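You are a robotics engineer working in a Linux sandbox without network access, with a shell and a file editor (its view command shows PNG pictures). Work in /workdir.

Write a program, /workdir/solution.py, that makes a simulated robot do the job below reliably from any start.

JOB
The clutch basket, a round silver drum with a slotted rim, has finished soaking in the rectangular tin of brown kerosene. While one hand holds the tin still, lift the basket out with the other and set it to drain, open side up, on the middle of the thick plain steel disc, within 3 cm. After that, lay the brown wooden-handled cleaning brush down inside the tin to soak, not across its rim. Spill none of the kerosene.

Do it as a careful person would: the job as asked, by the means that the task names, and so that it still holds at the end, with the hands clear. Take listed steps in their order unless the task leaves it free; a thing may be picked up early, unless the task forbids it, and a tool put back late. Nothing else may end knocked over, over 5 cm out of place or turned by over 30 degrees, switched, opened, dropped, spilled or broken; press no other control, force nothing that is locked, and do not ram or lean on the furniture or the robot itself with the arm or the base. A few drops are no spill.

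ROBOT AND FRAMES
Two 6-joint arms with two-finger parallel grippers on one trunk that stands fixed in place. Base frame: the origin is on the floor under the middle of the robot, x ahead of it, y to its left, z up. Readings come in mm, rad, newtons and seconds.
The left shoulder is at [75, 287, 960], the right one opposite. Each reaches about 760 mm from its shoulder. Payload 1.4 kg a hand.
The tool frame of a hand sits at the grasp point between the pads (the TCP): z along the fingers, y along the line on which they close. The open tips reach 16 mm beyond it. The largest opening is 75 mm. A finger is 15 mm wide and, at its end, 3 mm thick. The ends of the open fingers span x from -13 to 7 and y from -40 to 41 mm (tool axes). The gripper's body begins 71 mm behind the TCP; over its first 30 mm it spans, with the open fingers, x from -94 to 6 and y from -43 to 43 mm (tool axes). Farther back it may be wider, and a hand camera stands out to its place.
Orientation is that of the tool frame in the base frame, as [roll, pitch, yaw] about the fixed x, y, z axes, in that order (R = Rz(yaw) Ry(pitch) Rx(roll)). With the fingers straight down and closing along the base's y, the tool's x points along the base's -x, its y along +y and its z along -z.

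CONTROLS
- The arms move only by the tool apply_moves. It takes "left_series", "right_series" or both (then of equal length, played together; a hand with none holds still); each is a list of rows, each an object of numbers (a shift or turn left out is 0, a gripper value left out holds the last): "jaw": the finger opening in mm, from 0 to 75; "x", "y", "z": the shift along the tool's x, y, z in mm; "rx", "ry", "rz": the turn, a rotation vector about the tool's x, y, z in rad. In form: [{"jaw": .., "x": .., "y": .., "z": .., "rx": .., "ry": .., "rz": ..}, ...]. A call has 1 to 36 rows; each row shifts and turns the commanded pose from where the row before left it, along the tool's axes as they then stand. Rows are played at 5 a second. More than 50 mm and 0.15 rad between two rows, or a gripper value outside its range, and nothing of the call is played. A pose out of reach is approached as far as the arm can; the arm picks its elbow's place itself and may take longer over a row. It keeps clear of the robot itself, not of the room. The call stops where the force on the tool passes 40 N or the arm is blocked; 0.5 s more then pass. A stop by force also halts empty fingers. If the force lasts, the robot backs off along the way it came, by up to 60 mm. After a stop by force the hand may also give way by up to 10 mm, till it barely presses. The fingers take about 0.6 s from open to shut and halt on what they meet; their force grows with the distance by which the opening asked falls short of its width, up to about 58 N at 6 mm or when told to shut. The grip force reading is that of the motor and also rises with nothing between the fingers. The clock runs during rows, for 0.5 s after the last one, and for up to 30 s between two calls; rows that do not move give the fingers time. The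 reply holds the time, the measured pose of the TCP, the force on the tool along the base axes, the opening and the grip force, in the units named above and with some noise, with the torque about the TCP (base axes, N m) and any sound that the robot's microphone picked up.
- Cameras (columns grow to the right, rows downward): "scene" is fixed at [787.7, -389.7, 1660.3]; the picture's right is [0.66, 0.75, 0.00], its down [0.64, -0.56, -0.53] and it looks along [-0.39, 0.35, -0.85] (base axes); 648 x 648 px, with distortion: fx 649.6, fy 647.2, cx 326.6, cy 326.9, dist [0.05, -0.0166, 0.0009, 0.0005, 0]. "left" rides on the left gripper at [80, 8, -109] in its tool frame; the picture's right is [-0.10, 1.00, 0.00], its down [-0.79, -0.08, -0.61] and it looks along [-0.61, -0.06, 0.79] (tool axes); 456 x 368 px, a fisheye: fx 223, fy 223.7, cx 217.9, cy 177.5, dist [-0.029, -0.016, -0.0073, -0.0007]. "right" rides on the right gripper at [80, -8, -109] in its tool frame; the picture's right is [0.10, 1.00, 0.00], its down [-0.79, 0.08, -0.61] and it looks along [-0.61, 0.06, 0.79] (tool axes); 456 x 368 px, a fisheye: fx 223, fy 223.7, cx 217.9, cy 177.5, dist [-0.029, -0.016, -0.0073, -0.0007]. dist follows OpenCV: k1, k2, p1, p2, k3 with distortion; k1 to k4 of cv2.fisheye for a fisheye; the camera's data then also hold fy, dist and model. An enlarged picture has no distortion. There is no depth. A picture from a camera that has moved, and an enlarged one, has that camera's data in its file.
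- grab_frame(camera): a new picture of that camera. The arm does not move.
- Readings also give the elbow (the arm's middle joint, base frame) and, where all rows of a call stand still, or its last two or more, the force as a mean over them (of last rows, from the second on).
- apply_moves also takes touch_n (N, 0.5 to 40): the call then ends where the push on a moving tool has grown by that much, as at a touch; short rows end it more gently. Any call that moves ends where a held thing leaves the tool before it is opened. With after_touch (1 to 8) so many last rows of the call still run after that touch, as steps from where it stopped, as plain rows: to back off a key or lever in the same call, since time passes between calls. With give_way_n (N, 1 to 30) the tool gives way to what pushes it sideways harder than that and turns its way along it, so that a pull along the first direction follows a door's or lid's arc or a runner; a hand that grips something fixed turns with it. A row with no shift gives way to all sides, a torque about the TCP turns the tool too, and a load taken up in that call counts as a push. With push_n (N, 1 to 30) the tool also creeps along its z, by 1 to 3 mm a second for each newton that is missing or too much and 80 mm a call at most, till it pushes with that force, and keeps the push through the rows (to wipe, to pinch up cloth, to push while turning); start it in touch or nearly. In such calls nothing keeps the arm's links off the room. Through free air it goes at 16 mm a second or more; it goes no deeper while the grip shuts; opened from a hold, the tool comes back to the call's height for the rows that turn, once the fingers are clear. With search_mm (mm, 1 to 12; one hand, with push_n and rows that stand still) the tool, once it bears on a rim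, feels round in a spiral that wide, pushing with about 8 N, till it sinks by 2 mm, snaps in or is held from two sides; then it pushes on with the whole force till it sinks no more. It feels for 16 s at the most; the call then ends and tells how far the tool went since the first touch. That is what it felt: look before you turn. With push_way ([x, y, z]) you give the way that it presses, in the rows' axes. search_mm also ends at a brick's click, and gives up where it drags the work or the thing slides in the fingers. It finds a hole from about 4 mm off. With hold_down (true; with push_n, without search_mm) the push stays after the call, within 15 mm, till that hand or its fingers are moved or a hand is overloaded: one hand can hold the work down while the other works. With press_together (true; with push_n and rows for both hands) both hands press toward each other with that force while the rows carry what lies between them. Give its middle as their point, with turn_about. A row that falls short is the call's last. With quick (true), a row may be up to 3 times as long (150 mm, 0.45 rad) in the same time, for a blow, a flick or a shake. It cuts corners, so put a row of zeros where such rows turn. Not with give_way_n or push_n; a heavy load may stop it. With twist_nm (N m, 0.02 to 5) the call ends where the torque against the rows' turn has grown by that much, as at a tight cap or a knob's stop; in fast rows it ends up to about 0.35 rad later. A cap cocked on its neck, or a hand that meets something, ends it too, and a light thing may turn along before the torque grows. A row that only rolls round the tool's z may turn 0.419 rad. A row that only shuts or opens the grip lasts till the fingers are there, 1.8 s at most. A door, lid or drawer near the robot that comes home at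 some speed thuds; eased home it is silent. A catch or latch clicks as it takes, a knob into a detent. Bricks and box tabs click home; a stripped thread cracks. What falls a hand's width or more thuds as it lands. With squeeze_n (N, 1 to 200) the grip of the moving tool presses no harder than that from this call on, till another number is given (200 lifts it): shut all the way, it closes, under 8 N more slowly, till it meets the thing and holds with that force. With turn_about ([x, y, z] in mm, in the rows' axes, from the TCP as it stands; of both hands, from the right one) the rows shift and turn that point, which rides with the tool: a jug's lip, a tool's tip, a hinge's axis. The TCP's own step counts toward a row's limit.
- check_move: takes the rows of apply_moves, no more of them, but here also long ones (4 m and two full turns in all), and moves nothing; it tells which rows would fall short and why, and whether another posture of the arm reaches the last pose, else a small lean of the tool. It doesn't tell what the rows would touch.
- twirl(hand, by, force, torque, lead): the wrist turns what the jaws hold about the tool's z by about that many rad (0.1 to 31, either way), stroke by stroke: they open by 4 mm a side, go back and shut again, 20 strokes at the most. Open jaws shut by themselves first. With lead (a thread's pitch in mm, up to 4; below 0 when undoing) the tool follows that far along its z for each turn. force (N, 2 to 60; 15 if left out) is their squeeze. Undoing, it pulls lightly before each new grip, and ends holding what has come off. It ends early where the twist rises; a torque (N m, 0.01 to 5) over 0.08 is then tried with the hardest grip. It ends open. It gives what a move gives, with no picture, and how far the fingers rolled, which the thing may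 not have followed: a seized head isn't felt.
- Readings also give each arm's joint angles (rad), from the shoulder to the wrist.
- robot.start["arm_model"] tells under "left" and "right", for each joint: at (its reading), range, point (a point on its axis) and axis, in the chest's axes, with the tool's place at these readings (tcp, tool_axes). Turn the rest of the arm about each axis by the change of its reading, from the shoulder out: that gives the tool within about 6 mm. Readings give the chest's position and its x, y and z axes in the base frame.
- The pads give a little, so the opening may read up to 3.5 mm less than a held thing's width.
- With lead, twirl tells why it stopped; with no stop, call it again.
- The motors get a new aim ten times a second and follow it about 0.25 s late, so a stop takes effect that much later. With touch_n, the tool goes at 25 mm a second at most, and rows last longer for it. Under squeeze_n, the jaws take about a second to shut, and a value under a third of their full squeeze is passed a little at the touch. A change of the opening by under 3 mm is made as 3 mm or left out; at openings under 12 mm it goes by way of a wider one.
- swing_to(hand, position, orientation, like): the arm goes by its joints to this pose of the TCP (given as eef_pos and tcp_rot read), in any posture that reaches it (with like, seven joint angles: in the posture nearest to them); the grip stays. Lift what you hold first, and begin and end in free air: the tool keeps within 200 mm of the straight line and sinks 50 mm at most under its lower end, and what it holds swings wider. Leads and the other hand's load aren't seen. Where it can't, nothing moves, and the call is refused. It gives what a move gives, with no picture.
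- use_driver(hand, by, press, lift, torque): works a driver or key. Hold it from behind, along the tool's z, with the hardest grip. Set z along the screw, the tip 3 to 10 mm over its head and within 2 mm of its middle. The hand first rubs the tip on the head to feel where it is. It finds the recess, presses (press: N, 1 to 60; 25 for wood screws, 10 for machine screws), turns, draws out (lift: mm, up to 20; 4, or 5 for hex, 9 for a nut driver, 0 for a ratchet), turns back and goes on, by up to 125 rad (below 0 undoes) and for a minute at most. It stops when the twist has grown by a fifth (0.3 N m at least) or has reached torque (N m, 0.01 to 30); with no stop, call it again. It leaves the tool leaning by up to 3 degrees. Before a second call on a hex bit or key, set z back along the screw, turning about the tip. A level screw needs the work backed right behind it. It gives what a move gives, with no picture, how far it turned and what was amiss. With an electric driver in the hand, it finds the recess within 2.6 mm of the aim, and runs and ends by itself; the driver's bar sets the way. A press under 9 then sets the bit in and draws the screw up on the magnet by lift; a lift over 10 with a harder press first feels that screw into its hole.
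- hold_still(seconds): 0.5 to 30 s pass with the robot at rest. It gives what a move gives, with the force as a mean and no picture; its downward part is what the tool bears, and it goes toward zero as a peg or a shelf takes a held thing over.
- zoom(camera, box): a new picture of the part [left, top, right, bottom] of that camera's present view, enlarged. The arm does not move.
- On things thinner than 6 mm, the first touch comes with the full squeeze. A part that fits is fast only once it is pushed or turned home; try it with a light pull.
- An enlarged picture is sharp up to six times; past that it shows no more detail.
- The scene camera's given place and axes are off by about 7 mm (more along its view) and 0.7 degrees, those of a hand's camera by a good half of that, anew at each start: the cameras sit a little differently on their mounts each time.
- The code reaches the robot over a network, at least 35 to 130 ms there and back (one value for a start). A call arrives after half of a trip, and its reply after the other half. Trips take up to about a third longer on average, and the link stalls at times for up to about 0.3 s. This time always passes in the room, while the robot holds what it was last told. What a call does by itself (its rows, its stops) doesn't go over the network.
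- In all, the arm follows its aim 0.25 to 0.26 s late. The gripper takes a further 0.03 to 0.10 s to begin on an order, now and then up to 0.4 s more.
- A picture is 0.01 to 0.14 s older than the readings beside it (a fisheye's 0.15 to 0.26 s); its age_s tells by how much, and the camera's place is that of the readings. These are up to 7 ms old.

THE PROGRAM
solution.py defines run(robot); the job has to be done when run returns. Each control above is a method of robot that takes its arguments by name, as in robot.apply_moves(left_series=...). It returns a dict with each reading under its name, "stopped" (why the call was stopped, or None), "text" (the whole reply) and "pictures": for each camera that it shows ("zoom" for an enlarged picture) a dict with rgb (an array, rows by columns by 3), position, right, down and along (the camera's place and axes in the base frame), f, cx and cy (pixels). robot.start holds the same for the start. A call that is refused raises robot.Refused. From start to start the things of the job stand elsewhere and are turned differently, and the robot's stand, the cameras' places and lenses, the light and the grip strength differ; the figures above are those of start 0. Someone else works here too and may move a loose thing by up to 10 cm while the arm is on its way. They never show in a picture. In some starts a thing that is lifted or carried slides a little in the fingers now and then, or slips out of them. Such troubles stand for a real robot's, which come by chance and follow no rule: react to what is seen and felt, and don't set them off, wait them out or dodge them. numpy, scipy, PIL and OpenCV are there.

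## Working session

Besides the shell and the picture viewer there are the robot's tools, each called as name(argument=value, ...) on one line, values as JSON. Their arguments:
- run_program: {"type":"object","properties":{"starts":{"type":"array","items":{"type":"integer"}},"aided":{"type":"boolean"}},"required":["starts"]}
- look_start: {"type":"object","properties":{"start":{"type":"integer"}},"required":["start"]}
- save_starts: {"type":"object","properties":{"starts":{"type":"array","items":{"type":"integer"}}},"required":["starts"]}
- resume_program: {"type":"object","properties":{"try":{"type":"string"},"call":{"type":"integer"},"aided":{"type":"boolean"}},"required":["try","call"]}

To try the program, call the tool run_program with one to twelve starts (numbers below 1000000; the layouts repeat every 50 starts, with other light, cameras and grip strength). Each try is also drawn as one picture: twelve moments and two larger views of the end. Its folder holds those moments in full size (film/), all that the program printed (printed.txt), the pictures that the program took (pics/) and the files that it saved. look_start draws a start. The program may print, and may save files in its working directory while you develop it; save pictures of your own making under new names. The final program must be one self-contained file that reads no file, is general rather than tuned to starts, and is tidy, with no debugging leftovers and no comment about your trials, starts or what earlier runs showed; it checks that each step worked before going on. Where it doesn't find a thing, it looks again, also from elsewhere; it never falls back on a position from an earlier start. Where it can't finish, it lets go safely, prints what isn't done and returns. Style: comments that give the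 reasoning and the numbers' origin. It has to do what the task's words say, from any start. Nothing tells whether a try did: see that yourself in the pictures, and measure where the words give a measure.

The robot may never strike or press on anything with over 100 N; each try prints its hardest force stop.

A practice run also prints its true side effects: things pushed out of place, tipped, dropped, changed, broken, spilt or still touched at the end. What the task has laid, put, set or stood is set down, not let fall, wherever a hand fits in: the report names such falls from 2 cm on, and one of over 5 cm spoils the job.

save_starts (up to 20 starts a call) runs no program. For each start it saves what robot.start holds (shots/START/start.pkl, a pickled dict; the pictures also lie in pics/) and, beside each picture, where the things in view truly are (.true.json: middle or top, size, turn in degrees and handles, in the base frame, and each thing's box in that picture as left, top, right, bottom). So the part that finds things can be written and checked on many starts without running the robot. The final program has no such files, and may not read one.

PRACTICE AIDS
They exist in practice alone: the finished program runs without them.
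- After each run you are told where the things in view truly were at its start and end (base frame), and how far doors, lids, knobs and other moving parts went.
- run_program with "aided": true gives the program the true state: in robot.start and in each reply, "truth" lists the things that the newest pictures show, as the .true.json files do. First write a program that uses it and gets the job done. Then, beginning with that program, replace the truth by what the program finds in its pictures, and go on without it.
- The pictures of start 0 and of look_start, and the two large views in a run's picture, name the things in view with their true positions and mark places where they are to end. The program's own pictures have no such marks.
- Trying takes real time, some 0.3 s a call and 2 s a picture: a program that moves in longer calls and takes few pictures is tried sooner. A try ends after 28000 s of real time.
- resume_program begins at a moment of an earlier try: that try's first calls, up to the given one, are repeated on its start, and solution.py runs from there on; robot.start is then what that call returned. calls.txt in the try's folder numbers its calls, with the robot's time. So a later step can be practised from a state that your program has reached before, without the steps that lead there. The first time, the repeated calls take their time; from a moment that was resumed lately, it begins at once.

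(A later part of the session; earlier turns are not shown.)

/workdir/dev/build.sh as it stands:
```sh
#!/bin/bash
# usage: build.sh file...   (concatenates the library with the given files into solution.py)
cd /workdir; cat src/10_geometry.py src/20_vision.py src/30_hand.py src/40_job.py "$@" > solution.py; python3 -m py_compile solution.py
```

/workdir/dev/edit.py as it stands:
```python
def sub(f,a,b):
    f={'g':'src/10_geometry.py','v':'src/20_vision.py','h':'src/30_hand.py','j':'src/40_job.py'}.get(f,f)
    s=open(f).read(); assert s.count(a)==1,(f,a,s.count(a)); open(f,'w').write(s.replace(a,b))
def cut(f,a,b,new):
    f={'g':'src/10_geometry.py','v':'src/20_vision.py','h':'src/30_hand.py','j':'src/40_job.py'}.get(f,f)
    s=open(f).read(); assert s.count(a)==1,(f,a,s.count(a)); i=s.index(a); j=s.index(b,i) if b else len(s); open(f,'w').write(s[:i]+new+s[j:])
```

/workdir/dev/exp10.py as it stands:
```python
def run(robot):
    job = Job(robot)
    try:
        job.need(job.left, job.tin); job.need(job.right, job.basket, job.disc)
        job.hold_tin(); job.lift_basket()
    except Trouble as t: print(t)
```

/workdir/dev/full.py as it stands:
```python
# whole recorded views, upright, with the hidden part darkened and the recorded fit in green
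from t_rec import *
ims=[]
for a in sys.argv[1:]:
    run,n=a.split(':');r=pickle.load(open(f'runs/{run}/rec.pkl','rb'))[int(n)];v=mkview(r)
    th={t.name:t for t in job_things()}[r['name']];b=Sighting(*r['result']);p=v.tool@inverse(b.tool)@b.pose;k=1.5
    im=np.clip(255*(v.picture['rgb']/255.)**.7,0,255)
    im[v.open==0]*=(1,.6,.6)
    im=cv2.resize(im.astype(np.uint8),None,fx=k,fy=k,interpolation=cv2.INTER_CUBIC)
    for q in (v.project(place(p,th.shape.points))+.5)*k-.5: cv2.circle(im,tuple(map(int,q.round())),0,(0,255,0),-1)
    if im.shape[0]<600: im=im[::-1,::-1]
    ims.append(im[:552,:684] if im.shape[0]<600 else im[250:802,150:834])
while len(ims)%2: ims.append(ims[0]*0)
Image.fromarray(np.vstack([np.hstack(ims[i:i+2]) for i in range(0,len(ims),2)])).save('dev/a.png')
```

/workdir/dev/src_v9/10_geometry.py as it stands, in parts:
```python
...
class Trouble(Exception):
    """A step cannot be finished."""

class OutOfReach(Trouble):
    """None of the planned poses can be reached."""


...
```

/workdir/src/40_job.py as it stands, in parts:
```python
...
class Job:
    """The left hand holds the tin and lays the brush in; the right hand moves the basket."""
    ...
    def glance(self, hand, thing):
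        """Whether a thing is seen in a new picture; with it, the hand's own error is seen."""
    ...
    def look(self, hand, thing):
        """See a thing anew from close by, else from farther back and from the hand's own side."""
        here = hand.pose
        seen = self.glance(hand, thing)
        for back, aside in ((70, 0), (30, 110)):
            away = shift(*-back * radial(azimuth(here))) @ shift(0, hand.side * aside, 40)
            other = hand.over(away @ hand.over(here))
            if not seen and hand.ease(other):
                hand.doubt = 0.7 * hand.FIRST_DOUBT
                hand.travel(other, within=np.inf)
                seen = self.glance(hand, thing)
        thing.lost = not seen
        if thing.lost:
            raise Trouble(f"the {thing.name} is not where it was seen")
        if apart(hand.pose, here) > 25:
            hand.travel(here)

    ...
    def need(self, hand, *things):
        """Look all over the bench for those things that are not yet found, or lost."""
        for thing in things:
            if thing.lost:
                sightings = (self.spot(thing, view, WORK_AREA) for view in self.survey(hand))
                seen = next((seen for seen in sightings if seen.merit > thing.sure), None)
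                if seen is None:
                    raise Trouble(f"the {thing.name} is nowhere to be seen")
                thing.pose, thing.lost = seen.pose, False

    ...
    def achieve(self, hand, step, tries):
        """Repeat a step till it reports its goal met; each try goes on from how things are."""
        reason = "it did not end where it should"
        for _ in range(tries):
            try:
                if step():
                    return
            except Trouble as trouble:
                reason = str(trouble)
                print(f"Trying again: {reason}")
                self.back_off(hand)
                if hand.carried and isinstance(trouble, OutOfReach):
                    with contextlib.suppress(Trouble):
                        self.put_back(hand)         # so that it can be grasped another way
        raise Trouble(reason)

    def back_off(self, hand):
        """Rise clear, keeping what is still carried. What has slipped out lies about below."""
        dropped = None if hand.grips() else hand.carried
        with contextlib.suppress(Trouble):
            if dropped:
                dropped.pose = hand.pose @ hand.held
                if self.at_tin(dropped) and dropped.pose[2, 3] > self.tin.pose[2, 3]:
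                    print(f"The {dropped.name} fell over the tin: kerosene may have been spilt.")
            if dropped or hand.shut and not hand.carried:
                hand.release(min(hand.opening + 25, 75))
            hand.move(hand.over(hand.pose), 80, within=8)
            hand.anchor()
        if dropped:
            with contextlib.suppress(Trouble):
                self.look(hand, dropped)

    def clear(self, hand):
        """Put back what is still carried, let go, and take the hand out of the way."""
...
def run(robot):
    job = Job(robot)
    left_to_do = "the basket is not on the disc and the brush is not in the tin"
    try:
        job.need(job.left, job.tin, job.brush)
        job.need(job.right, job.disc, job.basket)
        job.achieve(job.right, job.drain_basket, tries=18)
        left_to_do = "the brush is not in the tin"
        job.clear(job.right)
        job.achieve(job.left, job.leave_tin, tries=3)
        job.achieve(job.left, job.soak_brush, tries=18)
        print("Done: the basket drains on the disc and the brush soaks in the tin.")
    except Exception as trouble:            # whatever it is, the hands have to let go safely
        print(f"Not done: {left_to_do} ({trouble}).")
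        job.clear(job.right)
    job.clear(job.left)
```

run_program(starts=[7,121,213,150,151,152,154,156,158,159,160,162], aided=true)

```text
start 7: the program ran to its end; ended at 180 s after 121 calls; force stops 0; side effects: none; picture: runs/044_start7/film.png
truly, at the start (base frame, mm): clutch basket middle [510.0, 20.0, 785.0], turned -90.0 degrees; kerosene wash tin middle [510.0, 20.0, 797.0], turned -90.0 degrees; steel anvil disc middle [484.0, -268.0, 773.0], turned 126.0 degrees; cleaning brush middle [453.0, 388.0, 767.0], turned -71.0 degrees
truly, at the end (base frame, mm): clutch basket middle [485.0, -267.0, 808.0], turned -92.0 degrees; kerosene wash tin middle [510.0, 19.0, 797.0], turned -90.0 degrees; steel anvil disc middle [484.0, -268.0, 773.0], turned 126.0 degrees; cleaning brush middle [493.0, 38.0, 780.0], turned -56.0 degrees
truly, parts that move: connecting rod turns from 0 (shut) to 360 (open) degrees: 0 at the start, 0 to 0 on the way, 0 at the end
Trying again: the left hand stopped short: stopped in row 5 (left hand): the held thing left the tool; the commanded pose is now the measured one
Done: the basket drains on the disc and the brush soaks in the tin.

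start 121: the program ran to its end; ended at 1330 s after 345 calls; force stops 0; side effects: basket on the floor; basket was dropped, not set down; picture: runs/044_start121/film.png
truly, at the start (base frame, mm): clutch basket middle [510.0, 20.0, 785.0], turned -90.0 degrees; kerosene wash tin middle [510.0, 20.0, 797.0], turned -90.0 degrees; steel anvil disc middle [379.0, -242.0, 773.0], turned 27.0 degrees; cleaning brush middle [378.0, 260.0, 767.0], turned -98.0 degrees
truly, at the end (base frame, mm): clutch basket middle [257.0, -217.0, 21.0], turned -17.0 degrees; kerosene wash tin middle [512.0, 17.0, 797.0], turned -89.0 degrees; steel anvil disc middle [379.0, -242.0, 773.0], turned 27.0 degrees; cleaning brush middle [378.0, 260.0, 767.0], turned -98.0 degrees
truly, parts that move: connecting rod turns from 0 (shut) to 360 (open) degrees: 0 at the start, 0 to 0 on the way, 0 at the end; main bearing ring turns from 0 (shut) to 360 (open) degrees: 0 at the start, 0 to 0 on the way, 0 at the end; lower bearing ring turns from 0 (shut) to 360 (open) degrees: 0 at the start, 0 to 0 on the way, 0 at the end
Trying again: the right hand stopped short: stopped in row 4 (right hand): the held thing left the tool; the commanded pose is now the measured one
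The basket fell over the tin: kerosene may have been spilt.
Trying again: the right hand stopped short: stopped in row 3 (right hand): the held thing left the tool; the commanded pose is now the measured one
The basket fell over the tin: kerosene may have been spilt.
Trying again: the disc is not where it was seen
Trying again: the right hand stopped short: stopped in row 1 (right hand): the held thing left the tool; the commanded pose is now the measured one
Trying again: the basket is nowhere to be seen
Trying again: the basket is nowhere to be seen
Trying again: the basket is nowhere to be seen
Trying again: the basket is nowhere to be seen
Trying again: the basket is nowhere to be seen
Trying again: the basket is nowhere to be seen
Trying again: the basket is nowhere to be seen
Trying again: the basket is nowhere to be seen
Trying again: the basket is nowhere to be seen
Trying again: the basket is nowhere to be seen
Trying again: the basket is nowhere to be seen
Trying again: the basket is nowhere to be seen
Trying again: the basket is nowhere to be seen
Trying again: the basket is nowhere to be seen
Not done: the basket is not on the disc and the brush is not in the tin (the basket is nowhere to be seen).

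start 213: the program ran to its end; ended at 226 s after 149 calls; force stops 0; side effects: none; picture: runs/044_start213/film.png
truly, at the start (base frame, mm): clutch basket middle [560.0, 70.0, 785.0], turned -90.0 degrees; kerosene wash tin middle [560.0, 70.0, 797.0], turned -90.0 degrees; steel anvil disc middle [615.0, -253.0, 773.0], turned 103.0 degrees; cleaning brush middle [543.0, 459.0, 767.0], turned -102.0 degrees; gear shift shaft middle [739.0, -92.0, 766.0], turned -90.0 degrees
truly, at the end (base frame, mm): clutch basket middle [612.0, -252.0, 808.0], turned -91.0 degrees; kerosene wash tin middle [560.0, 70.0, 797.0], turned -90.0 degrees; steel anvil disc middle [615.0, -253.0, 773.0], turned 103.0 degrees; cleaning brush middle [543.0, 89.0, 780.0], turned -57.0 degrees
truly, parts that move: main bearing ring turns from 0 (shut) to 360 (open) degrees: 0 at the start, 0 to 0 on the way, 0 at the end
Done: the basket drains on the disc and the brush soaks in the tin.

start 150: the program ran to its end; ended at 208 s after 139 calls; force stops 0; side effects: none; picture: runs/044_start150/film.png
truly, at the start (base frame, mm): clutch basket middle [560.0, 20.0, 785.0], turned -90.0 degrees; kerosene wash tin middle [560.0, 20.0, 797.0], turned -90.0 degrees; steel anvil disc middle [532.0, -298.0, 773.0], turned -87.0 degrees; cleaning brush middle [501.0, 243.0, 767.0], turned 112.0 degrees
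truly, at the end (base frame, mm): clutch basket middle [534.0, -295.0, 808.0], turned -92.0 degrees; kerosene wash tin middle [561.0, 20.0, 797.0], turned -90.0 degrees; steel anvil disc middle [532.0, -298.0, 773.0], turned -87.0 degrees; cleaning brush middle [545.0, 38.0, 780.0], turned -55.0 degrees
truly, parts that move: connecting rod turns from 0 (shut) to 360 (open) degrees: 0 at the start, 0 to 0 on the way, 0 at the end
Done: the basket drains on the disc and the brush soaks in the tin.

start 151: the program ran to its end; ended at 216 s after 135 calls; force stops 0; side effects: none; picture: runs/044_start151/film.png
truly, at the start (base frame, mm): clutch basket middle [610.0, -30.0, 785.0], turned -90.0 degrees; kerosene wash tin middle [610.0, -30.0, 797.0], turned -90.0 degrees; steel anvil disc middle [662.0, -244.0, 773.0], turned 113.0 degrees; cleaning brush middle [684.0, 243.0, 767.0], turned 105.0 degrees
truly, at the end (base frame, mm): clutch basket middle [664.0, -243.0, 808.0], turned -93.0 degrees; kerosene wash tin middle [611.0, -30.0, 797.0], turned -91.0 degrees; steel anvil disc middle [662.0, -244.0, 773.0], turned 113.0 degrees; cleaning brush middle [595.0, -12.0, 780.0], turned -57.0 degrees
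truly, parts that move: connecting rod turns from 0 (shut) to 360 (open) degrees: 0 at the start, 0 to 0 on the way, 0 at the end; main bearing ring turns from 0 (shut) to 360 (open) degrees: 0 at the start, 0 to 0 on the way, 0 at the end
Done: the basket drains on the disc and the brush soaks in the tin.

start 152: the program ran to its end; ended at 218 s after 141 calls; force stops 0; side effects: none; picture: runs/044_start152/film.png
truly, at the start (base frame, mm): clutch basket middle [610.0, 20.0, 785.0], turned -90.0 degrees; kerosene wash tin middle [610.0, 20.0, 797.0], turned -90.0 degrees; steel anvil disc middle [612.0, -326.0, 773.0], turned 150.0 degrees; cleaning brush middle [512.0, 241.0, 767.0], turned -125.0 degrees
truly, at the end (base frame, mm): clutch basket middle [608.0, -328.0, 808.0], turned -92.0 degrees; kerosene wash tin middle [610.0, 20.0, 797.0], turned -90.0 degrees; steel anvil disc middle [612.0, -326.0, 773.0], turned 150.0 degrees; cleaning brush middle [593.0, 38.0, 780.0], turned -56.0 degrees
Done: the basket drains on the disc and the brush soaks in the tin.

start 154: the program ran to its end; ended at 146 s after 94 calls; force stops 0; side effects: none; picture: runs/044_start154/film.png
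truly, at the start (base frame, mm): clutch basket middle [510.0, 70.0, 785.0], turned -90.0 degrees; kerosene wash tin middle [510.0, 70.0, 797.0], turned -90.0 degrees; steel anvil disc middle [364.0, -166.0, 773.0], turned -16.0 degrees; cleaning brush middle [504.0, 306.0, 767.0], turned -6.0 degrees
truly, at the end (base frame, mm): clutch basket middle [364.0, -165.0, 808.0], turned -91.0 degrees; kerosene wash tin middle [510.0, 70.0, 797.0], turned -90.0 degrees; steel anvil disc middle [364.0, -166.0, 773.0], turned -16.0 degrees; cleaning brush middle [495.0, 87.0, 780.0], turned -56.0 degrees
truly, parts that move: connecting rod turns from 0 (shut) to 360 (open) degrees: 0 at the start, 0 to 0 on the way, 0 at the end
Done: the basket drains on the disc and the brush soaks in the tin.

start 156: the program ran to its end; ended at 167 s after 106 calls; force stops 0; side effects: none; picture: runs/044_start156/film.png
truly, at the start (base frame, mm): clutch basket middle [510.0, -30.0, 785.0], turned -90.0 degrees; kerosene wash tin middle [510.0, -30.0, 797.0], turned -90.0 degrees; steel anvil disc middle [416.0, -346.0, 773.0], turned 80.0 degrees; cleaning brush middle [420.0, 304.0, 767.0], turned -49.0 degrees
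truly, at the end (base frame, mm): clutch basket middle [412.0, -351.0, 808.0], turned -91.0 degrees; kerosene wash tin middle [511.0, -31.0, 797.0], turned -90.0 degrees; steel anvil disc middle [416.0, -346.0, 773.0], turned 80.0 degrees; cleaning brush middle [495.0, -15.0, 780.0], turned -55.0 degrees
truly, parts that move: main bearing ring turns from 0 (shut) to 360 (open) degrees: 0 at the start, 0 to 0 on the way, 0 at the end; lower bearing ring turns from 0 (shut) to 360 (open) degrees: 0 at the start, 0 to 0 on the way, 0 at the end; connecting rod turns from 0 (shut) to 360 (open) degrees: 0 at the start, 0 to 0 on the way, 0 at the end
Done: the basket drains on the disc and the brush soaks in the tin.

start 158: the program ran to its end; ended at 152 s after 105 calls; force stops 0; side effects: none; picture: runs/044_start158/film.png
truly, at the start (base frame, mm): clutch basket middle [560.0, 70.0, 785.0], turned -90.0 degrees; kerosene wash tin middle [560.0, 70.0, 797.0], turned -90.0 degrees; steel anvil disc middle [479.0, -279.0, 773.0], turned -148.0 degrees; cleaning brush middle [568.0, 351.0, 767.0], turned -19.0 degrees
truly, at the end (base frame, mm): clutch basket middle [482.0, -277.0, 808.0], turned -91.0 degrees; kerosene wash tin middle [560.0, 70.0, 797.0], turned -90.0 degrees; steel anvil disc middle [479.0, -279.0, 773.0], turned -148.0 degrees; cleaning brush middle [544.0, 88.0, 780.0], turned -56.0 degrees
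truly, parts that move: lower bearing ring turns from 0 (shut) to 360 (open) degrees: 0 at the start, 0 to 0 on the way, 0 at the end; connecting rod turns from 0 (shut) to 360 (open) degrees: 0 at the start, 0 to 0 on the way, 0 at the end
Done: the basket drains on the disc and the brush soaks in the tin.

start 159: the program ran to its end; ended at 160 s after 103 calls; force stops 0; side effects: none; picture: runs/044_start159/film.png
truly, at the start (base frame, mm): clutch basket middle [560.0, -30.0, 785.0], turned -90.0 degrees; kerosene wash tin middle [560.0, -30.0, 797.0], turned -90.0 degrees; steel anvil disc middle [569.0, -414.0, 773.0], turned -135.0 degrees; cleaning brush middle [590.0, 191.0, 767.0], turned 1.0 degrees
truly, at the end (base frame, mm): clutch basket middle [567.0, -411.0, 808.0], turned -92.0 degrees; kerosene wash tin middle [560.0, -30.0, 797.0], turned -90.0 degrees; steel anvil disc middle [569.0, -414.0, 773.0], turned -135.0 degrees; cleaning brush middle [545.0, -12.0, 780.0], turned -56.0 degrees
truly, parts that move: connecting rod turns from 0 (shut) to 360 (open) degrees: 0 at the start, 0 to 0 on the way, 0 at the end
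Done: the basket drains on the disc and the brush soaks in the tin.

start 160: the program ran to its end; ended at 242 s after 166 calls; force stops 0; side effects: none; picture: runs/044_start160/film.png
truly, at the start (base frame, mm): clutch basket middle [610.0, 70.0, 785.0], turned -90.0 degrees; kerosene wash tin middle [610.0, 70.0, 797.0], turned -90.0 degrees; steel anvil disc middle [685.0, -264.0, 773.0], turned -174.0 degrees; cleaning brush middle [521.0, 359.0, 767.0], turned -136.0 degrees
truly, at the end (base frame, mm): clutch basket middle [681.0, -267.0, 808.0], turned -92.0 degrees; kerosene wash tin middle [610.0, 68.0, 797.0], turned -90.0 degrees; steel anvil disc middle [685.0, -264.0, 773.0], turned -174.0 degrees; cleaning brush middle [595.0, 88.0, 781.0], turned -57.0 degrees
truly, parts that move: main bearing ring turns from 0 (shut) to 360 (open) degrees: 0 at the start, 0 to 0 on the way, 0 at the end; lower bearing ring turns from 0 (shut) to 360 (open) degrees: 0 at the start, 0 to 0 on the way, 0 at the end; connecting rod turns from 0 (shut) to 360 (open) degrees: 0 at the start, 0 to 0 on the way, 0 at the end
Trying again: the left hand stopped short: stopped in row 6 (left hand): the held thing left the tool; the commanded pose is now the measured one
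Done: the basket drains on the disc and the brush soaks in the tin.

start 162: the program ran to its end; ended at 223 s after 147 calls; force stops 0; side effects: none; picture: runs/044_start162/film.png
truly, at the start (base frame, mm): clutch basket middle [610.0, -30.0, 785.0], turned -90.0 degrees; kerosene wash tin middle [610.0, -30.0, 797.0], turned -90.0 degrees; steel anvil disc middle [671.0, -352.0, 773.0], turned -141.0 degrees; cleaning brush middle [646.0, 196.0, 767.0], turned 175.0 degrees
truly, at the end (base frame, mm): clutch basket middle [669.0, -352.0, 808.0], turned -91.0 degrees; kerosene wash tin middle [610.0, -31.0, 797.0], turned -90.0 degrees; steel anvil disc middle [671.0, -352.0, 773.0], turned -141.0 degrees; cleaning brush middle [593.0, -13.0, 780.0], turned -56.0 degrees
truly, parts that move: connecting rod turns from 0 (shut) to 360 (open) degrees: 0 at the start, 0 to 0 on the way, 0 at the end
Done: the basket drains on the disc and the brush soaks in the tin.
```

```bash
cd /workdir; awk '$1>55 && $1<400' runs/044_start121/log.txt | grep -v "lowered\|spot tin left\|! move" | cut -c1-185 | head -90
```

```text
 59.9 right touch -5.3 [-0.2 -1.2 -5.3 -0.1  0.2 -0. ]
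 62.6 right grip 5.4
 66.8 right MISS [504.4 -41.3 807. ] az-14 t26 [-3.9 -3.  -5.4 -0.7  1.2  0.1] [ 0.1 -2.  -0.4 -1.9 -0.   0.1]
 73.4   ! play the right hand stopped short: stopped in row 4 (right hand): the held thing left the tool; the commanded pose is now the measured one
 75.7 right release [518.6 -24.8 910.6] az-14 t31
 77.6 right anchor [ 0.   0.  -0.1  0.1  0.   0. ] [ 0.2 -0.4 -1.6 -0.  -0.  -0. ]
 77.6 #14 spot tin right m0.66 [517.4  12.2 835. ] y1 p-0 r0 hand [-0.1  0.1  2.7  0.1  0.1  0.2] T[510.0, 20.0, 797.0] y-90.0 s0
 77.6 #15 spot basket right m0.63 [513.2 -11.9 807. ] y-10 p-0 r0 hand [-0.1  0.  -2.9  0.1 -0.1 -0.1] T[506.0, -5.0, 785.0] y-101.0 s0
 80.0 right plan [568.2 -37.4 799.9] az65 t38
 83.9 #16 spot tin right m0.56 [518.9  16.5 835. ] y1 p-0 r0 hand [-0.1 -0.3 -2.1 -0.4  0.6  0.1] T[510.0, 20.0, 797.0] y-90.0 s0
 83.9 #17 spot basket right m0.68 [513.4  -8.4 807. ] y-10 p-0 r0 hand [-0.  -0.2 -1.6 -0.3  0.2  0. ] T[506.0, -5.0, 785.0] y-101.0 s0
 88.0 #18 spot tin right m0.53 [517.1  17.1 835. ] y1 p-0 r0 hand [ 0.1 -0.   2.8 -0.1  0.3 -0.1] T[510.0, 20.0, 797.0] y-90.0 s0
 88.0 #19 spot tin right m0.55 [518.2  16.9 835. ] y1 p-0 r0 hand [ 1.1 -0.6  2.8 -0.1  0.5 -0.5] T[510.0, 20.0, 797.0] y-90.0 s0
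 88.0 #20 spot basket right m0.65 [511.8  -9.2 807. ] y-10 p-0 r0 hand [ 0.1  0.  -2.1 -0.3  0.1  0. ] T[506.0, -5.0, 785.0] y-101.0 s0
102.1 right touch -5.3 [ 0.7  1.1 -5.3  0.2 -0.2 -0. ]
104.7 right grip 5.4
108.8 right MISS [567.  -29.  805.7] az65 t35 [-3.1 -2.3 -6.6 -0.8  0.8 -0.2] [ 0.1 -1.3 -0.7 -1.2 -2.   0.9]
112.8   ! play the right hand stopped short: stopped in row 3 (right hand): the held thing left the tool; the commanded pose is now the measured one
115.0 right release [572.7  -1.7 854.3] az65 t37
118.6 right anchor [ 0.1 -0.2  0.   0.1  0.   0. ] [ 3.  -0.6 -5.2  0.  -0.   0.1]
118.6 #21 spot tin right m0.57 [518.2  17.2 835. ] y1 p-0 r0 hand [-0.1 -0.   2.4  0.5 -0.3  0.1] T[511.0, 20.0, 797.0] y-90.0 s0
118.6 #22 spot basket right m0.87 [528.6  15.8 807. ] y-14 p-0 r0 hand [-0.   0.2 -2.5 -0.2 -0.1  0.1] T[522.0, 18.0, 785.0] y-105.0 s0
120.7 right plan [529.6 -44.8 800.4] az1 t26
124.0 #23 spot tin right m0.62 [516.7  14.7 835. ] y1 p-0 r0 hand [ 0.   0.1  5.6  0.9 -0.6 -0.1] T[511.0, 20.0, 797.0] y-90.0 s0
124.0 #24 spot basket right m0.82 [529.8  15.2 807. ] y-14 p-0 r0 hand [-0.1  0.  -0.4 -0.1 -0.1  0. ] T[522.0, 18.0, 785.0] y-105.0 s0
129.1 #25 spot tin right m0.53 [518.4  12.7 835. ] y1 p-0 r0 hand [-0.1  0.1  0.  -0.1  0.4  0. ] T[511.0, 20.0, 797.0] y-90.0 s0
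129.1 #26 spot tin right m0.54 [517.5  13.7 835. ] y1 p-0 r0 hand [-1.2  1.5  0.5 -0.4  0.6  0.1] T[511.0, 20.0, 797.0] y-90.0 s0
129.1 #27 spot basket right m0.71 [530.2  12.5 807. ] y-14 p-0 r0 hand [-0.   0.2 -1.8  0.2 -0.4  0. ] T[522.0, 18.0, 785.0] y-105.0 s0
145.3 right touch -4.4 [ 3.   1.6 -4.4  0.6 -0.4  0.1]
148.1 right grip 5.4
152.4 right MISS [530.2 -44.1 806.6] az1 t26 [-5.6 -3.8 -5.6 -1.1  1.2  0.4] [ 0.  -2.1 -1.5 -1.4 -0.5  0.2]
161.1 right plan [ 369.8 -307.2  818.7] az1 t26
169.2 #28 held basket m0.40 [ 363.3 -249.8  897.2] y-14 p-0 r-1 slid [ -2.7  -1.3 -10.6  -1.4  -0.1  -0.3] open 5.4 T[356.0, -254.0, 874.0] y-106.0 s2
169.2 #29 spot disc right m0.21 [ 375.9 -245.9  786. ] y-1 p-0 r0 hand [-0.3 -0.2 -0.6 -0.1  0.1  0.1] T[379.0, -242.0, 773.0] y27.0 s0
171.5 #30 held basket m0.33 [ 294.2 -252.8  939.9] y-14 p-1 r-1 slid [-0.9  0.  -0.3 -0.1  0.  -0.2] open 5.4 T[287.0, -258.0, 917.0] y-106.0 s2
171.5 #31 spot disc right m0.07 [ 317.8 -225.   786. ] y-1 p-0 r0 hand [ 3.1 -1.3  0.7 -1.1 -2.7 -1. ] T[379.0, -242.0, 773.0] y27.0 s0
174.7 #32 held basket m0.36 [ 333.5 -361.2  936. ] y-15 p-1 r-2 slid [-0.2  0.   0.1 -0.2 -0.3 -0.2] open 5.4 T[321.0, -367.0, 907.0] y-105.0 s3
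174.7 #33 spot disc right m0.15 [ 365.7 -252.4  786. ] y-0 p-0 r0 hand [ 4.5  1.8  4.7  4.8 -4.  -2.5] T[379.0, -242.0, 773.0] y27.0 s0
178.2 right anchor [ 0.  -0.2 -1.6  0.  -1.3  0.4] [-10.5   0.4 -14.4  -0.2   3.2   0.2]
178.2 #34 spot disc scene m0.94 [ 371.3 -249.7  786. ] y-0 p-0 r0 hand [ 0.   0.   1.4 -0.   0.   0. ] T[379.0, -242.0, 773.0] y27.0 s0
178.2 right plan [ 373.4 -306.4  828. ] az2 t26
183.3 #35 held basket m0.41 [ 362.2 -250.2  894.6] y-14 p-3 r-1 slid [-3.6 -0.2 -7.2 -1.6 -2.5  0.4] open 4.8 T[356.0, -255.0, 871.0] y-104.0 s3
183.3 #36 spot disc right m0.24 [ 373.  -247.5  786. ] y-1 p-0 r0 hand [-1.3 -1.7 -0.8 -1.3  1.   0.3] T[379.0, -242.0, 773.0] y27.0 s0
186.7 #37 held basket m0.19 [ 287.1 -251.5  943. ] y-14 p-4 r0 slid [ 0.1  1.1  7.2  1.4 -1.   0. ] open 5.1 T[275.0, -262.0, 903.0] y-97.0 s9
186.7 #38 spot disc right m0.07 [ 317.  -240.2  786. ] y-1 p-0 r0 hand [-0.5  0.4 -0.5  0.3  0.3  0.1] T[379.0, -242.0, 773.0] y27.0 s0
188.8   ! play the right hand stopped short: stopped in row 1 (right hand): the held thing left the tool; the commanded pose is now the measured one
191.0 right release [ 305.7 -304.6  950.8] az3 t29
192.9 right anchor [-0.   0.  -0.2  0.   0.   0. ] [-0.8  0.6 -3.   0.   0.3  0.1]
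192.9 #39 spot basket right m0.15 [ 299.4 -245.8  807. ] y-13 p-0 r0 hand [-3.8 -2.  -1.3 -2.2  3.4  0.3] T[257.0, -217.0, 21.0] y-17.0 s0
199.9 #40 spot basket right m0.17 [ 299.1 -249.   807. ] y-13 p-0 r0 hand [-4.2  0.4 -4.6 -0.6  8.2  0.8] T[257.0, -217.0, 21.0] y-17.0 s0
207.1 #41 spot basket right m0.17 [ 290.6 -245.8  807. ] y-14 p-0 r0 hand [ 2.9 -1.9  1.2 -2.8 -4.5 -1.5] T[257.0, -217.0, 21.0] y-17.0 s0
207.1 #42 spot basket scene m0.09 [ 294.1 -246.4  807. ] y-13 p-0 r0 hand [ 0.   0.   0.7 -0.   0.   0. ] T[257.0, -217.0, 21.0] y-17.0 s0
223.7 right MISS [ 470. -350.  930.] az-0 t5 [ 3.  -4.8  3.2  0.5 -1.   0.1] [ 0.2  0.1 -0.8  0.2  0.1  0.2]
223.7 #43 spot basket right m0.14 [ 375.6 -260.4  816.8] y11 p-17 r-3 hand [ 1.1  0.6  0.9  0.9  0.3 -1.2] T[257.0, -217.0, 21.0] y-17.0 s0
223.7 #44 spot basket scene m0.16 [377.7 140.2 818.9] y-35 p-17 r0 hand [ 0.   0.   0.2 -0.   0.   0. ] T[257.0, -217.0, 21.0] y-17.0 s0
240.1 #45 spot basket right m0.12 [ 377.  -241.4  805.2] y-5 p-3 r2 hand [ 0.4 -0.2  1.3 -1.7  1.4  0.5] T[257.0, -217.0, 21.0] y-17.0 s0
240.1 #46 spot basket scene m0.10 [ 296.6 -250.8  807. ] y-13 p-0 r0 hand [ 0.   0.   2.6 -0.   0.   0. ] T[257.0, -217.0, 21.0] y-17.0 s0
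256.2 #47 spot basket right m0.15 [ 294.5 -246.2  807. ] y-13 p-0 r0 hand [ 0.1 -1.6  2.7 -1.3  0.4 -0.6] T[257.0, -217.0, 21.0] y-17.0 s0
256.2 #48 spot basket scene m0.16 [377.  140.6 819.3] y-34 p-16 r-1 hand [ 0.   0.  -0.6 -0.   0.   0. ] T[257.0, -217.0, 21.0] y-17.0 s0
273.2 #49 spot basket right m0.12 [ 295.3 -247.2  807. ] y-14 p-0 r0 hand [-0.6 -0.8  0.7 -1.2  0.   0.4] T[257.0, -217.0, 21.0] y-17.0 s0
273.2 #50 spot basket scene m0.09 [363.4  45.3 818.2] y23 p-22 r-10 hand [ 0.   0.   5.6 -0.   0.   0. ] T[257.0, -217.0, 21.0] y-17.0 s0
289.3 right anchor [ 0.   0.2 -0.3  0.   0.   0. ] [-1.3 -0.6  1.3  0.2 -0.4  0. ]
289.3 #51 spot basket scene m0.10 [ 294.  -246.4  807. ] y-13 p-0 r0 hand [ 0.   0.   0.6 -0.   0.   0. ] T[257.0, -217.0, 21.0] y-17.0 s0
301.3 #52 spot basket right m0.15 [ 370.7 -260.3  817.6] y12 p-16 r-3 hand [-0.8  0.7  0.9  0.9  1.2 -0.5] T[257.0, -217.0, 21.0] y-17.0 s0
301.3 #53 spot basket scene m0.17 [377.7 140.5 819.9] y-35 p-16 r-1 hand [ 0.  0. -1. -0.  0.  0.] T[257.0, -217.0, 21.0] y-17.0 s0
318.1 #54 spot basket right m0.12 [ 376.8 -242.3  805.3] y-5 p-3 r4 hand [ 0.3  0.2  1.2 -1.8  1.4  0.4] T[257.0, -217.0, 21.0] y-17.0 s0
318.1 #55 spot basket scene m0.13 [ 315.5 -245.   829. ] y-25 p-0 r0 hand [ 0.   0.   4.5 -0.   0.   0. ] T[257.0, -217.0, 21.0] y-17.0 s0
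334.6 #56 spot basket right m0.15 [ 294.5 -247.   807. ] y-13 p-0 r0 hand [ 0.  -1.   0.8 -1.3  0.5 -0.7] T[257.0, -217.0, 21.0] y-17.0 s0
334.6 #57 spot basket scene m0.16 [366.3 150.3 819.7] y-87 p-15 r2 hand [ 0.   0.  -1.3 -0.   0.   0. ] T[257.0, -217.0, 21.0] y-17.0 s0
352.0 #58 spot basket right m0.14 [ 294.7 -247.2  807. ] y-14 p-0 r0 hand [-0.1 -0.9  0.7 -1.3  0.3  0.5] T[257.0, -217.0, 21.0] y-17.0 s0
352.0 #59 spot basket scene m0.09 [ 294.1 -246.4  807. ] y-13 p-0 r0 hand [ 0.   0.   0.7 -0.   0.   0. ] T[257.0, -217.0, 21.0] y-17.0 s0
367.7 right anchor [ 0.  0. -0.  0.  0.  0.] [-1.2 -0.4  1.2  0.2 -0.1 -0. ]
367.7 #60 spot basket scene m0.17 [378.4 139.9 820.2] y-34 p-15 r-1 hand [ 0.   0.  -1.7 -0.   0.   0. ] T[257.0, -217.0, 21.0] y-17.0 s0
379.3 #61 spot basket right m0.10 [ 313.9 -243.9  829. ] y-24 p-0 r0 hand [-2.  -0.6 -0.  -0.5  1.7  1. ] T[257.0, -217.0, 21.0] y-17.0 s0
379.3 #62 spot basket scene m0.10 [363.3  46.5 817.8] y24 p-22 r-11 hand [ 0.   0.   6.2 -0.   0.   0. ] T[257.0, -217.0, 21.0] y-17.0 s0
395.6 #63 spot basket right m0.09 [ 316.3 -250.3  829. ] y-25 p-0 r0 hand [-1.9  0.5 -0.1  0.4  1.7 -0.9] T[257.0, -217.0, 21.0] y-17.0 s0
395.6 #64 spot basket scene m0.17 [378.8 140.  820.5] y-35 p-15 r-1 hand [ 0.   0.  -1.9 -0.   0.   0. ] T[257.0, -217.0, 21.0] y-17.0 s0
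```

View /workdir/runs/044_start121/film.png

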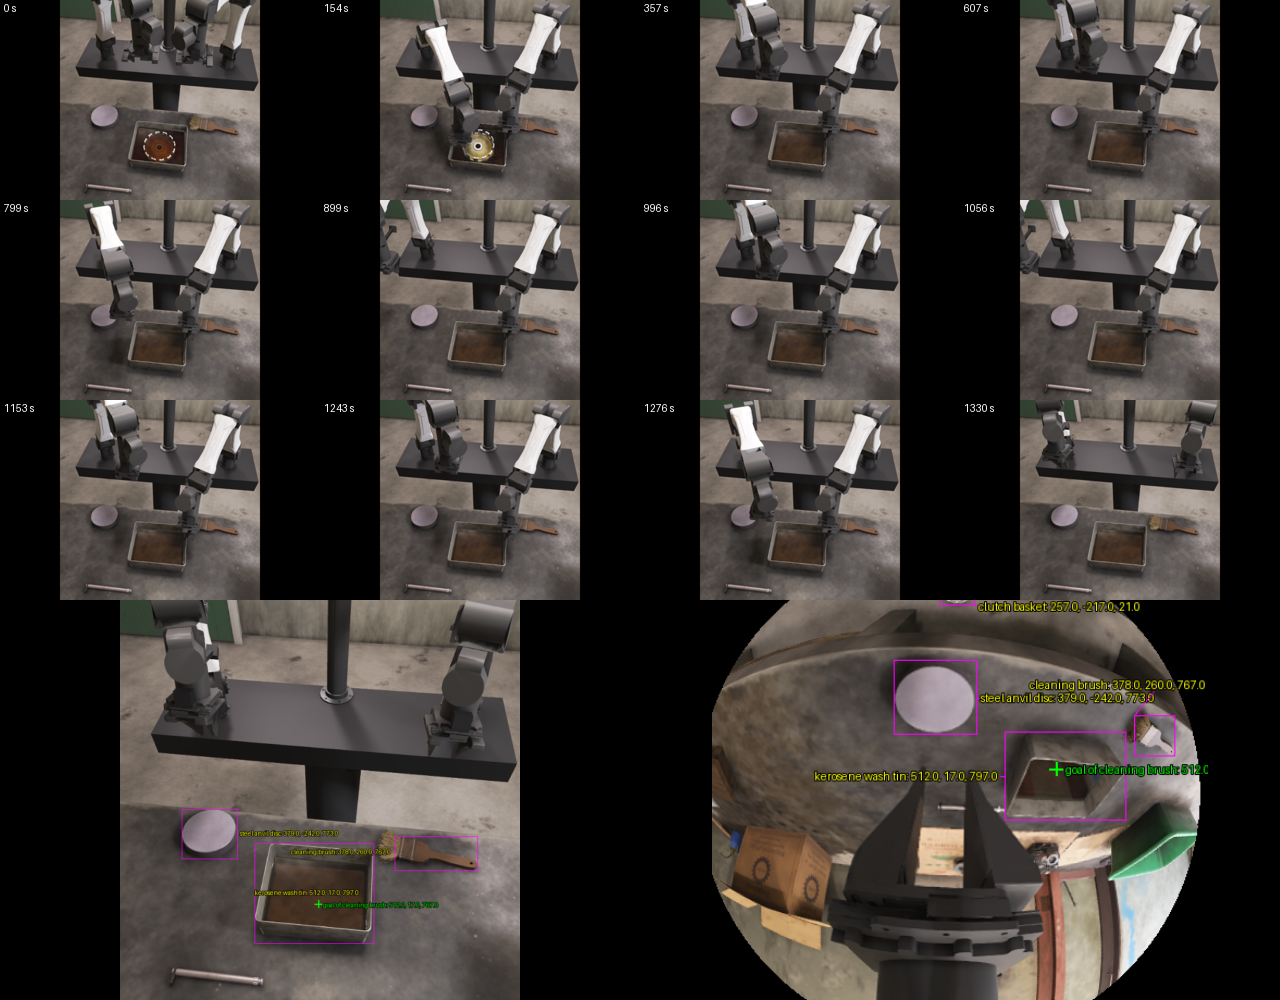

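```bash
cd /workdir && python3 dev/full.py 044_start121:29 044_start121:31 044_start121:33 038_start21:$(grep -m1 "spot disc right" runs/038_start21/log.txt | sed 's/.*#\([0-9]*\) .*/\1/'); for f in runs/0{29,30,31,38,44}_*/log.txt; do grep -m1 -B1 "spot disc right" $f | awk '/held/{z=$0; sub(/.*slid /,"",z); split(z,a," "); h=$5} /spot/{printf "%s ", $6}'; done | tr ' ' '\n' | sort | tr '\n' ' '
```

```text
m0.21 m0.45 m0.49 m0.51 m0.52 m0.55 m0.56 m0.57 m0.57 m0.58 m0.58 m0.59 m0.59 m0.60 m0.60 m0.60 m0.60 m0.61 m0.61 m0.61 m0.62 m0.62 m0.63 m0.65 m0.65 m0.65 m0.66 m0.67 m0.68 m0.69 m0.69 m0.71 m0.72 m0.72 m0.72 m0.72 m0.73 m0.74 m0.75 m0.79 m0.81 m0.81 m0.88 m0.90 grep: runs/029_*/log.txt: No such file or directory
```

View /workdir/dev/a.png

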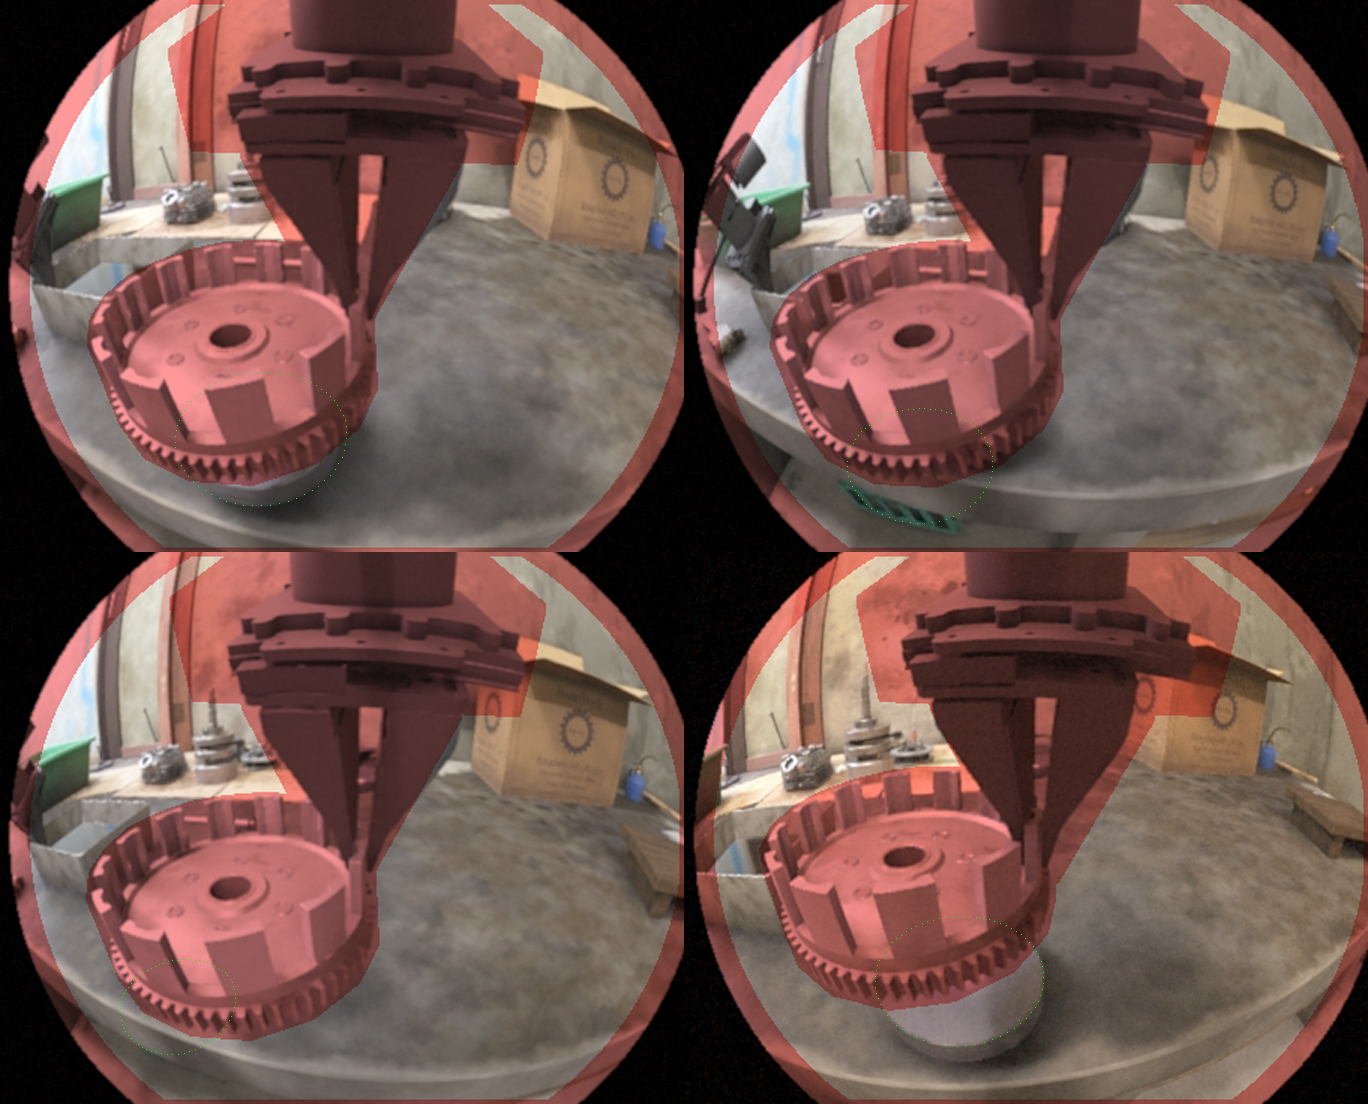

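```bash
cd /workdir && cat > /tmp/e.py <<'E'
from edit import *
sub('j','''        """See a thing anew from close by, else from farther back and from the hand's own side."""
        here = hand.pose
        seen = self.glance(hand, thing)
        for back, aside in ((70, 0), (30, 110)):
''','''        """See a thing anew from close by, else from farther back and from the hand's own side.

        A held basket hides what lies ahead of the camera, so then it is the other way round.
        """
        here, shifts = hand.pose, np.array([(70, 0), (30, 110)])
        seen = self.glance(hand, thing)
        for back, aside in -0.6 * shifts if hand.carried is self.basket else shifts:
''')
sub('g','''class OutOfReach(Trouble):''','''class Missing(Trouble):
    """A thing is not seen anywhere on the bench."""


class OutOfReach(Trouble):''')
sub('j','raise Trouble(f"the {thing.name} is nowhere to be seen")','raise Missing(f"the {thing.name} is nowhere to be seen")')
sub('j','''            except Trouble as trouble:
                reason = str(trouble)
''','''            except Trouble as trouble:
                if isinstance(trouble, Missing) and str(trouble) == reason:
                    raise                   # two searches in a row have not found it
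                reason = str(trouble)
''')
sub('j','''        job.need(job.left, job.tin, job.brush)
        job.need(job.right, job.disc, job.basket)
''','''        job.need(job.left, job.tin)
        with contextlib.suppress(Missing):  # it is best seen now, but is sought again in its turn
            job.need(job.left, job.brush)
''')
E
PYTHONPATH=dev python3 /tmp/e.py; awk 'length>100' src/*.py; awk '$2>156 && $2<172' runs/044_start121/calls.txt | tr '\n' ';'; cat dev/exp10.py | head -40
```

```text
99 156.1 s apply_moves;100 157.1 s apply_moves;101 158.6 s apply_moves;102 160.0 s apply_moves;103 161.1 s apply_moves;104 163.7 s hold_still;105 167.1 s apply_moves;106 168.2 s apply_moves;107 169.2 s apply_moves;108 169.3 s grab_frame;109 171.5 s apply_moves;110 171.7 s grab_frame;
def run(robot):
    job = Job(robot)
    try:
        job.need(job.left, job.tin); job.need(job.right, job.basket, job.disc)
        job.hold_tin(); job.lift_basket()
    except Trouble as t: print(t)
```

```bash
cd /workdir && cat > dev/exp13.py <<'E'

# development only: try out both second looks at the disc
def run(robot):
    job = Job(robot); count = []; glance = job.glance
    def g(hand, thing):
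        if thing is job.disc and len(count) < 2:
            count.append(1); keep = thing.pose, hand.offset, hand.twist
            glance(hand, thing); thing.pose, hand.offset, hand.twist = keep
            return False
        return glance(hand, thing)
    job.glance = g
    job.need(job.left, job.tin)
    try: job.achieve(job.right, job.drain_basket, tries=18)
    except Trouble as t: print(t)
    job.clear(job.right); job.clear(job.left)
E
dev/build.sh dev/exp13.py dev/wrap.py
```

```text
(no output)
```

run_program(starts=[121,160,154,74,159], aided=true)

```text
start 121: the program ran to its end; ended at 104 s after 67 calls; force stops 0; side effects: none; picture: runs/045_start121/film.png
truly, at the start (base frame, mm): clutch basket middle [510.0, 20.0, 785.0], turned -90.0 degrees; kerosene wash tin middle [510.0, 20.0, 797.0], turned -90.0 degrees; steel anvil disc middle [379.0, -242.0, 773.0], turned 27.0 degrees; cleaning brush middle [378.0, 260.0, 767.0], turned -98.0 degrees
truly, at the end (base frame, mm): clutch basket middle [371.0, -245.0, 808.0], turned -90.0 degrees; kerosene wash tin middle [511.0, 19.0, 797.0], turned -91.0 degrees; steel anvil disc middle [379.0, -242.0, 773.0], turned 27.0 degrees; cleaning brush middle [378.0, 260.0, 767.0], turned -98.0 degrees
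truly, parts that move: connecting rod turns from 0 (shut) to 360 (open) degrees: 0 at the start, 0 to 0 on the way, 0 at the end

start 160: the program ran to its end; ended at 131 s after 83 calls; force stops 0; side effects: none; picture: runs/045_start160/film.png
truly, at the start (base frame, mm): clutch basket middle [610.0, 70.0, 785.0], turned -90.0 degrees; kerosene wash tin middle [610.0, 70.0, 797.0], turned -90.0 degrees; steel anvil disc middle [685.0, -264.0, 773.0], turned -174.0 degrees; cleaning brush middle [521.0, 359.0, 767.0], turned -136.0 degrees
truly, at the end (base frame, mm): clutch basket middle [678.0, -267.0, 808.0], turned -110.0 degrees; kerosene wash tin middle [610.0, 70.0, 797.0], turned -90.0 degrees; steel anvil disc middle [685.0, -264.0, 773.0], turned -174.0 degrees; cleaning brush middle [521.0, 359.0, 767.0], turned -136.0 degrees
truly, parts that move: main bearing ring turns from 0 (shut) to 360 (open) degrees: 0 at the start, 0 to 0 on the way, 0 at the end; lower bearing ring turns from 0 (shut) to 360 (open) degrees: 0 at the start, 0 to 0 on the way, 0 at the end; connecting rod turns from 0 (shut) to 360 (open) degrees: 0 at the start, 0 to 0 on the way, 0 at the end

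start 154: the program ran to its end; ended at 113 s after 72 calls; force stops 0; side effects: none; picture: runs/045_start154/film.png
truly, at the start (base frame, mm): clutch basket middle [510.0, 70.0, 785.0], turned -90.0 degrees; kerosene wash tin middle [510.0, 70.0, 797.0], turned -90.0 degrees; steel anvil disc middle [364.0, -166.0, 773.0], turned -16.0 degrees; cleaning brush middle [504.0, 306.0, 767.0], turned -6.0 degrees
truly, at the end (base frame, mm): clutch basket middle [366.0, -165.0, 808.0], turned -90.0 degrees; kerosene wash tin middle [510.0, 69.0, 797.0], turned -90.0 degrees; steel anvil disc middle [364.0, -166.0, 773.0], turned -16.0 degrees; cleaning brush middle [504.0, 306.0, 767.0], turned -6.0 degrees
truly, parts that move: connecting rod turns from 0 (shut) to 360 (open) degrees: 0 at the start, 0 to 0 on the way, 0 at the end

start 74: the program ran to its end; ended at 160 s after 100 calls; force stops 0; side effects: none; picture: runs/045_start74/film.png
truly, at the start (base frame, mm): clutch basket middle [510.0, 70.0, 785.0], turned -90.0 degrees; kerosene wash tin middle [510.0, 70.0, 797.0], turned -90.0 degrees; steel anvil disc middle [567.0, -153.0, 773.0], turned -134.0 degrees; cleaning brush middle [431.0, 424.0, 767.0], turned -106.0 degrees
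truly, at the end (base frame, mm): clutch basket middle [562.0, -155.0, 808.0], turned -93.0 degrees; kerosene wash tin middle [510.0, 69.0, 797.0], turned -90.0 degrees; steel anvil disc middle [567.0, -153.0, 773.0], turned -134.0 degrees; cleaning brush middle [431.0, 424.0, 767.0], turned -106.0 degrees
truly, parts that move: main bearing ring turns from 0 (shut) to 360 (open) degrees: 0 at the start, 0 to 0 on the way, 0 at the end; connecting rod turns from 0 (shut) to 360 (open) degrees: 0 at the start, 0 to 0 on the way, 0 at the end; lower bearing ring turns from 0 (shut) to 360 (open) degrees: 0 at the start, 0 to 0 on the way, 0 at the end
Trying again: the right hand stopped short: stopped in row 3 (right hand): the held thing left the tool; the commanded pose is now the measured one
The basket fell over the tin: kerosene may have been spilt.

start 159: the program ran to its end; ended at 119 s after 74 calls; force stops 0; side effects: none; picture: runs/045_start159/film.png
truly, at the start (base frame, mm): clutch basket middle [560.0, -30.0, 785.0], turned -90.0 degrees; kerosene wash tin middle [560.0, -30.0, 797.0], turned -90.0 degrees; steel anvil disc middle [569.0, -414.0, 773.0], turned -135.0 degrees; cleaning brush middle [590.0, 191.0, 767.0], turned 1.0 degrees
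truly, at the end (base frame, mm): clutch basket middle [571.0, -413.0, 808.0], turned -92.0 degrees; kerosene wash tin middle [560.0, -30.0, 797.0], turned -90.0 degrees; steel anvil disc middle [569.0, -414.0, 773.0], turned -135.0 degrees; cleaning brush middle [590.0, 191.0, 767.0], turned 1.0 degrees
```

```bash
cd /workdir && for f in runs/045_*/log.txt; do echo $f; grep -E "spot disc right|held basket" $f | head -6 | awk '/held/{printf "  basket %s %s %s %s", $6,$7,$8,$9} /spot/{print " -> disc",$6}'; done
```

```text
runs/045_start121/log.txt
  basket [ 365.8 -249.5 902.9] -> disc m0.52
  basket [ 408.1 -261.4 942.1] -> disc m0.69
  basket [ 381.5 -187.4 944. -> disc m0.81
runs/045_start154/log.txt
  basket [ 346.2 -157.1 904.1] -> disc m0.57
  basket [ 388.2 -167.4 942.3] -> disc m0.67
  basket [360.4 -95.2 943. ] -> disc m0.88
runs/045_start159/log.txt
  basket [ 579.6 -382.6 908.2] -> disc m0.63
  basket [ 586. -392.7 950.3] -> disc m0.67
  basket [ 596.3 -319.4 940.8] -> disc m0.93
runs/045_start160/log.txt
  basket [ 688.1 -275.2 895.2] -> disc m0.73
  basket [ 674.6 -267.3 925.1] -> disc m0.76
  basket [ 682.3 -199.8 945.7] -> disc m0.64
runs/045_start74/log.txt
  basket [ 561.4 -162.4 904.2] -> disc m0.63
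  basket [ 571.8 -134.9 944.1] -> disc m0.70
  basket [573.7 -86. 936.6] y-6 -> disc m0.74
```

```bash
cd /workdir && sed -i 's/if self.at_tin(dropped) and dropped.pose\[2, 3\] > self.tin.pose\[2, 3\]:/if self.at_tin(dropped) and dropped.pose[2, 3] > self.tin.pose[2, 3] + 20:/' src/40_job.py && cp -r src dev/src_v10 && dev/build.sh dev/wrap.py; ls runs | sed 's/.*start//' | sort -n | uniq | tr '\n' ' '
```

```text
0 1 2 3 4 5 6 7 8 9 10 11 12 13 14 15 16 17 18 19 20 21 22 23 24 25 26 27 28 29 30 31 32 33 34 35 36 37 38 39 54 55 56 57 58 59 61 63 64 65 66 69 70 71 72 73 74 75 76 77 79 80 81 82 89 100 101 102 103 107 112 113 114 115 118 119 121 124 126 129 131 133 134 135 136 137 138 139 150 151 152 153 154 156 158 159 160 162 163 183 213 263 
```

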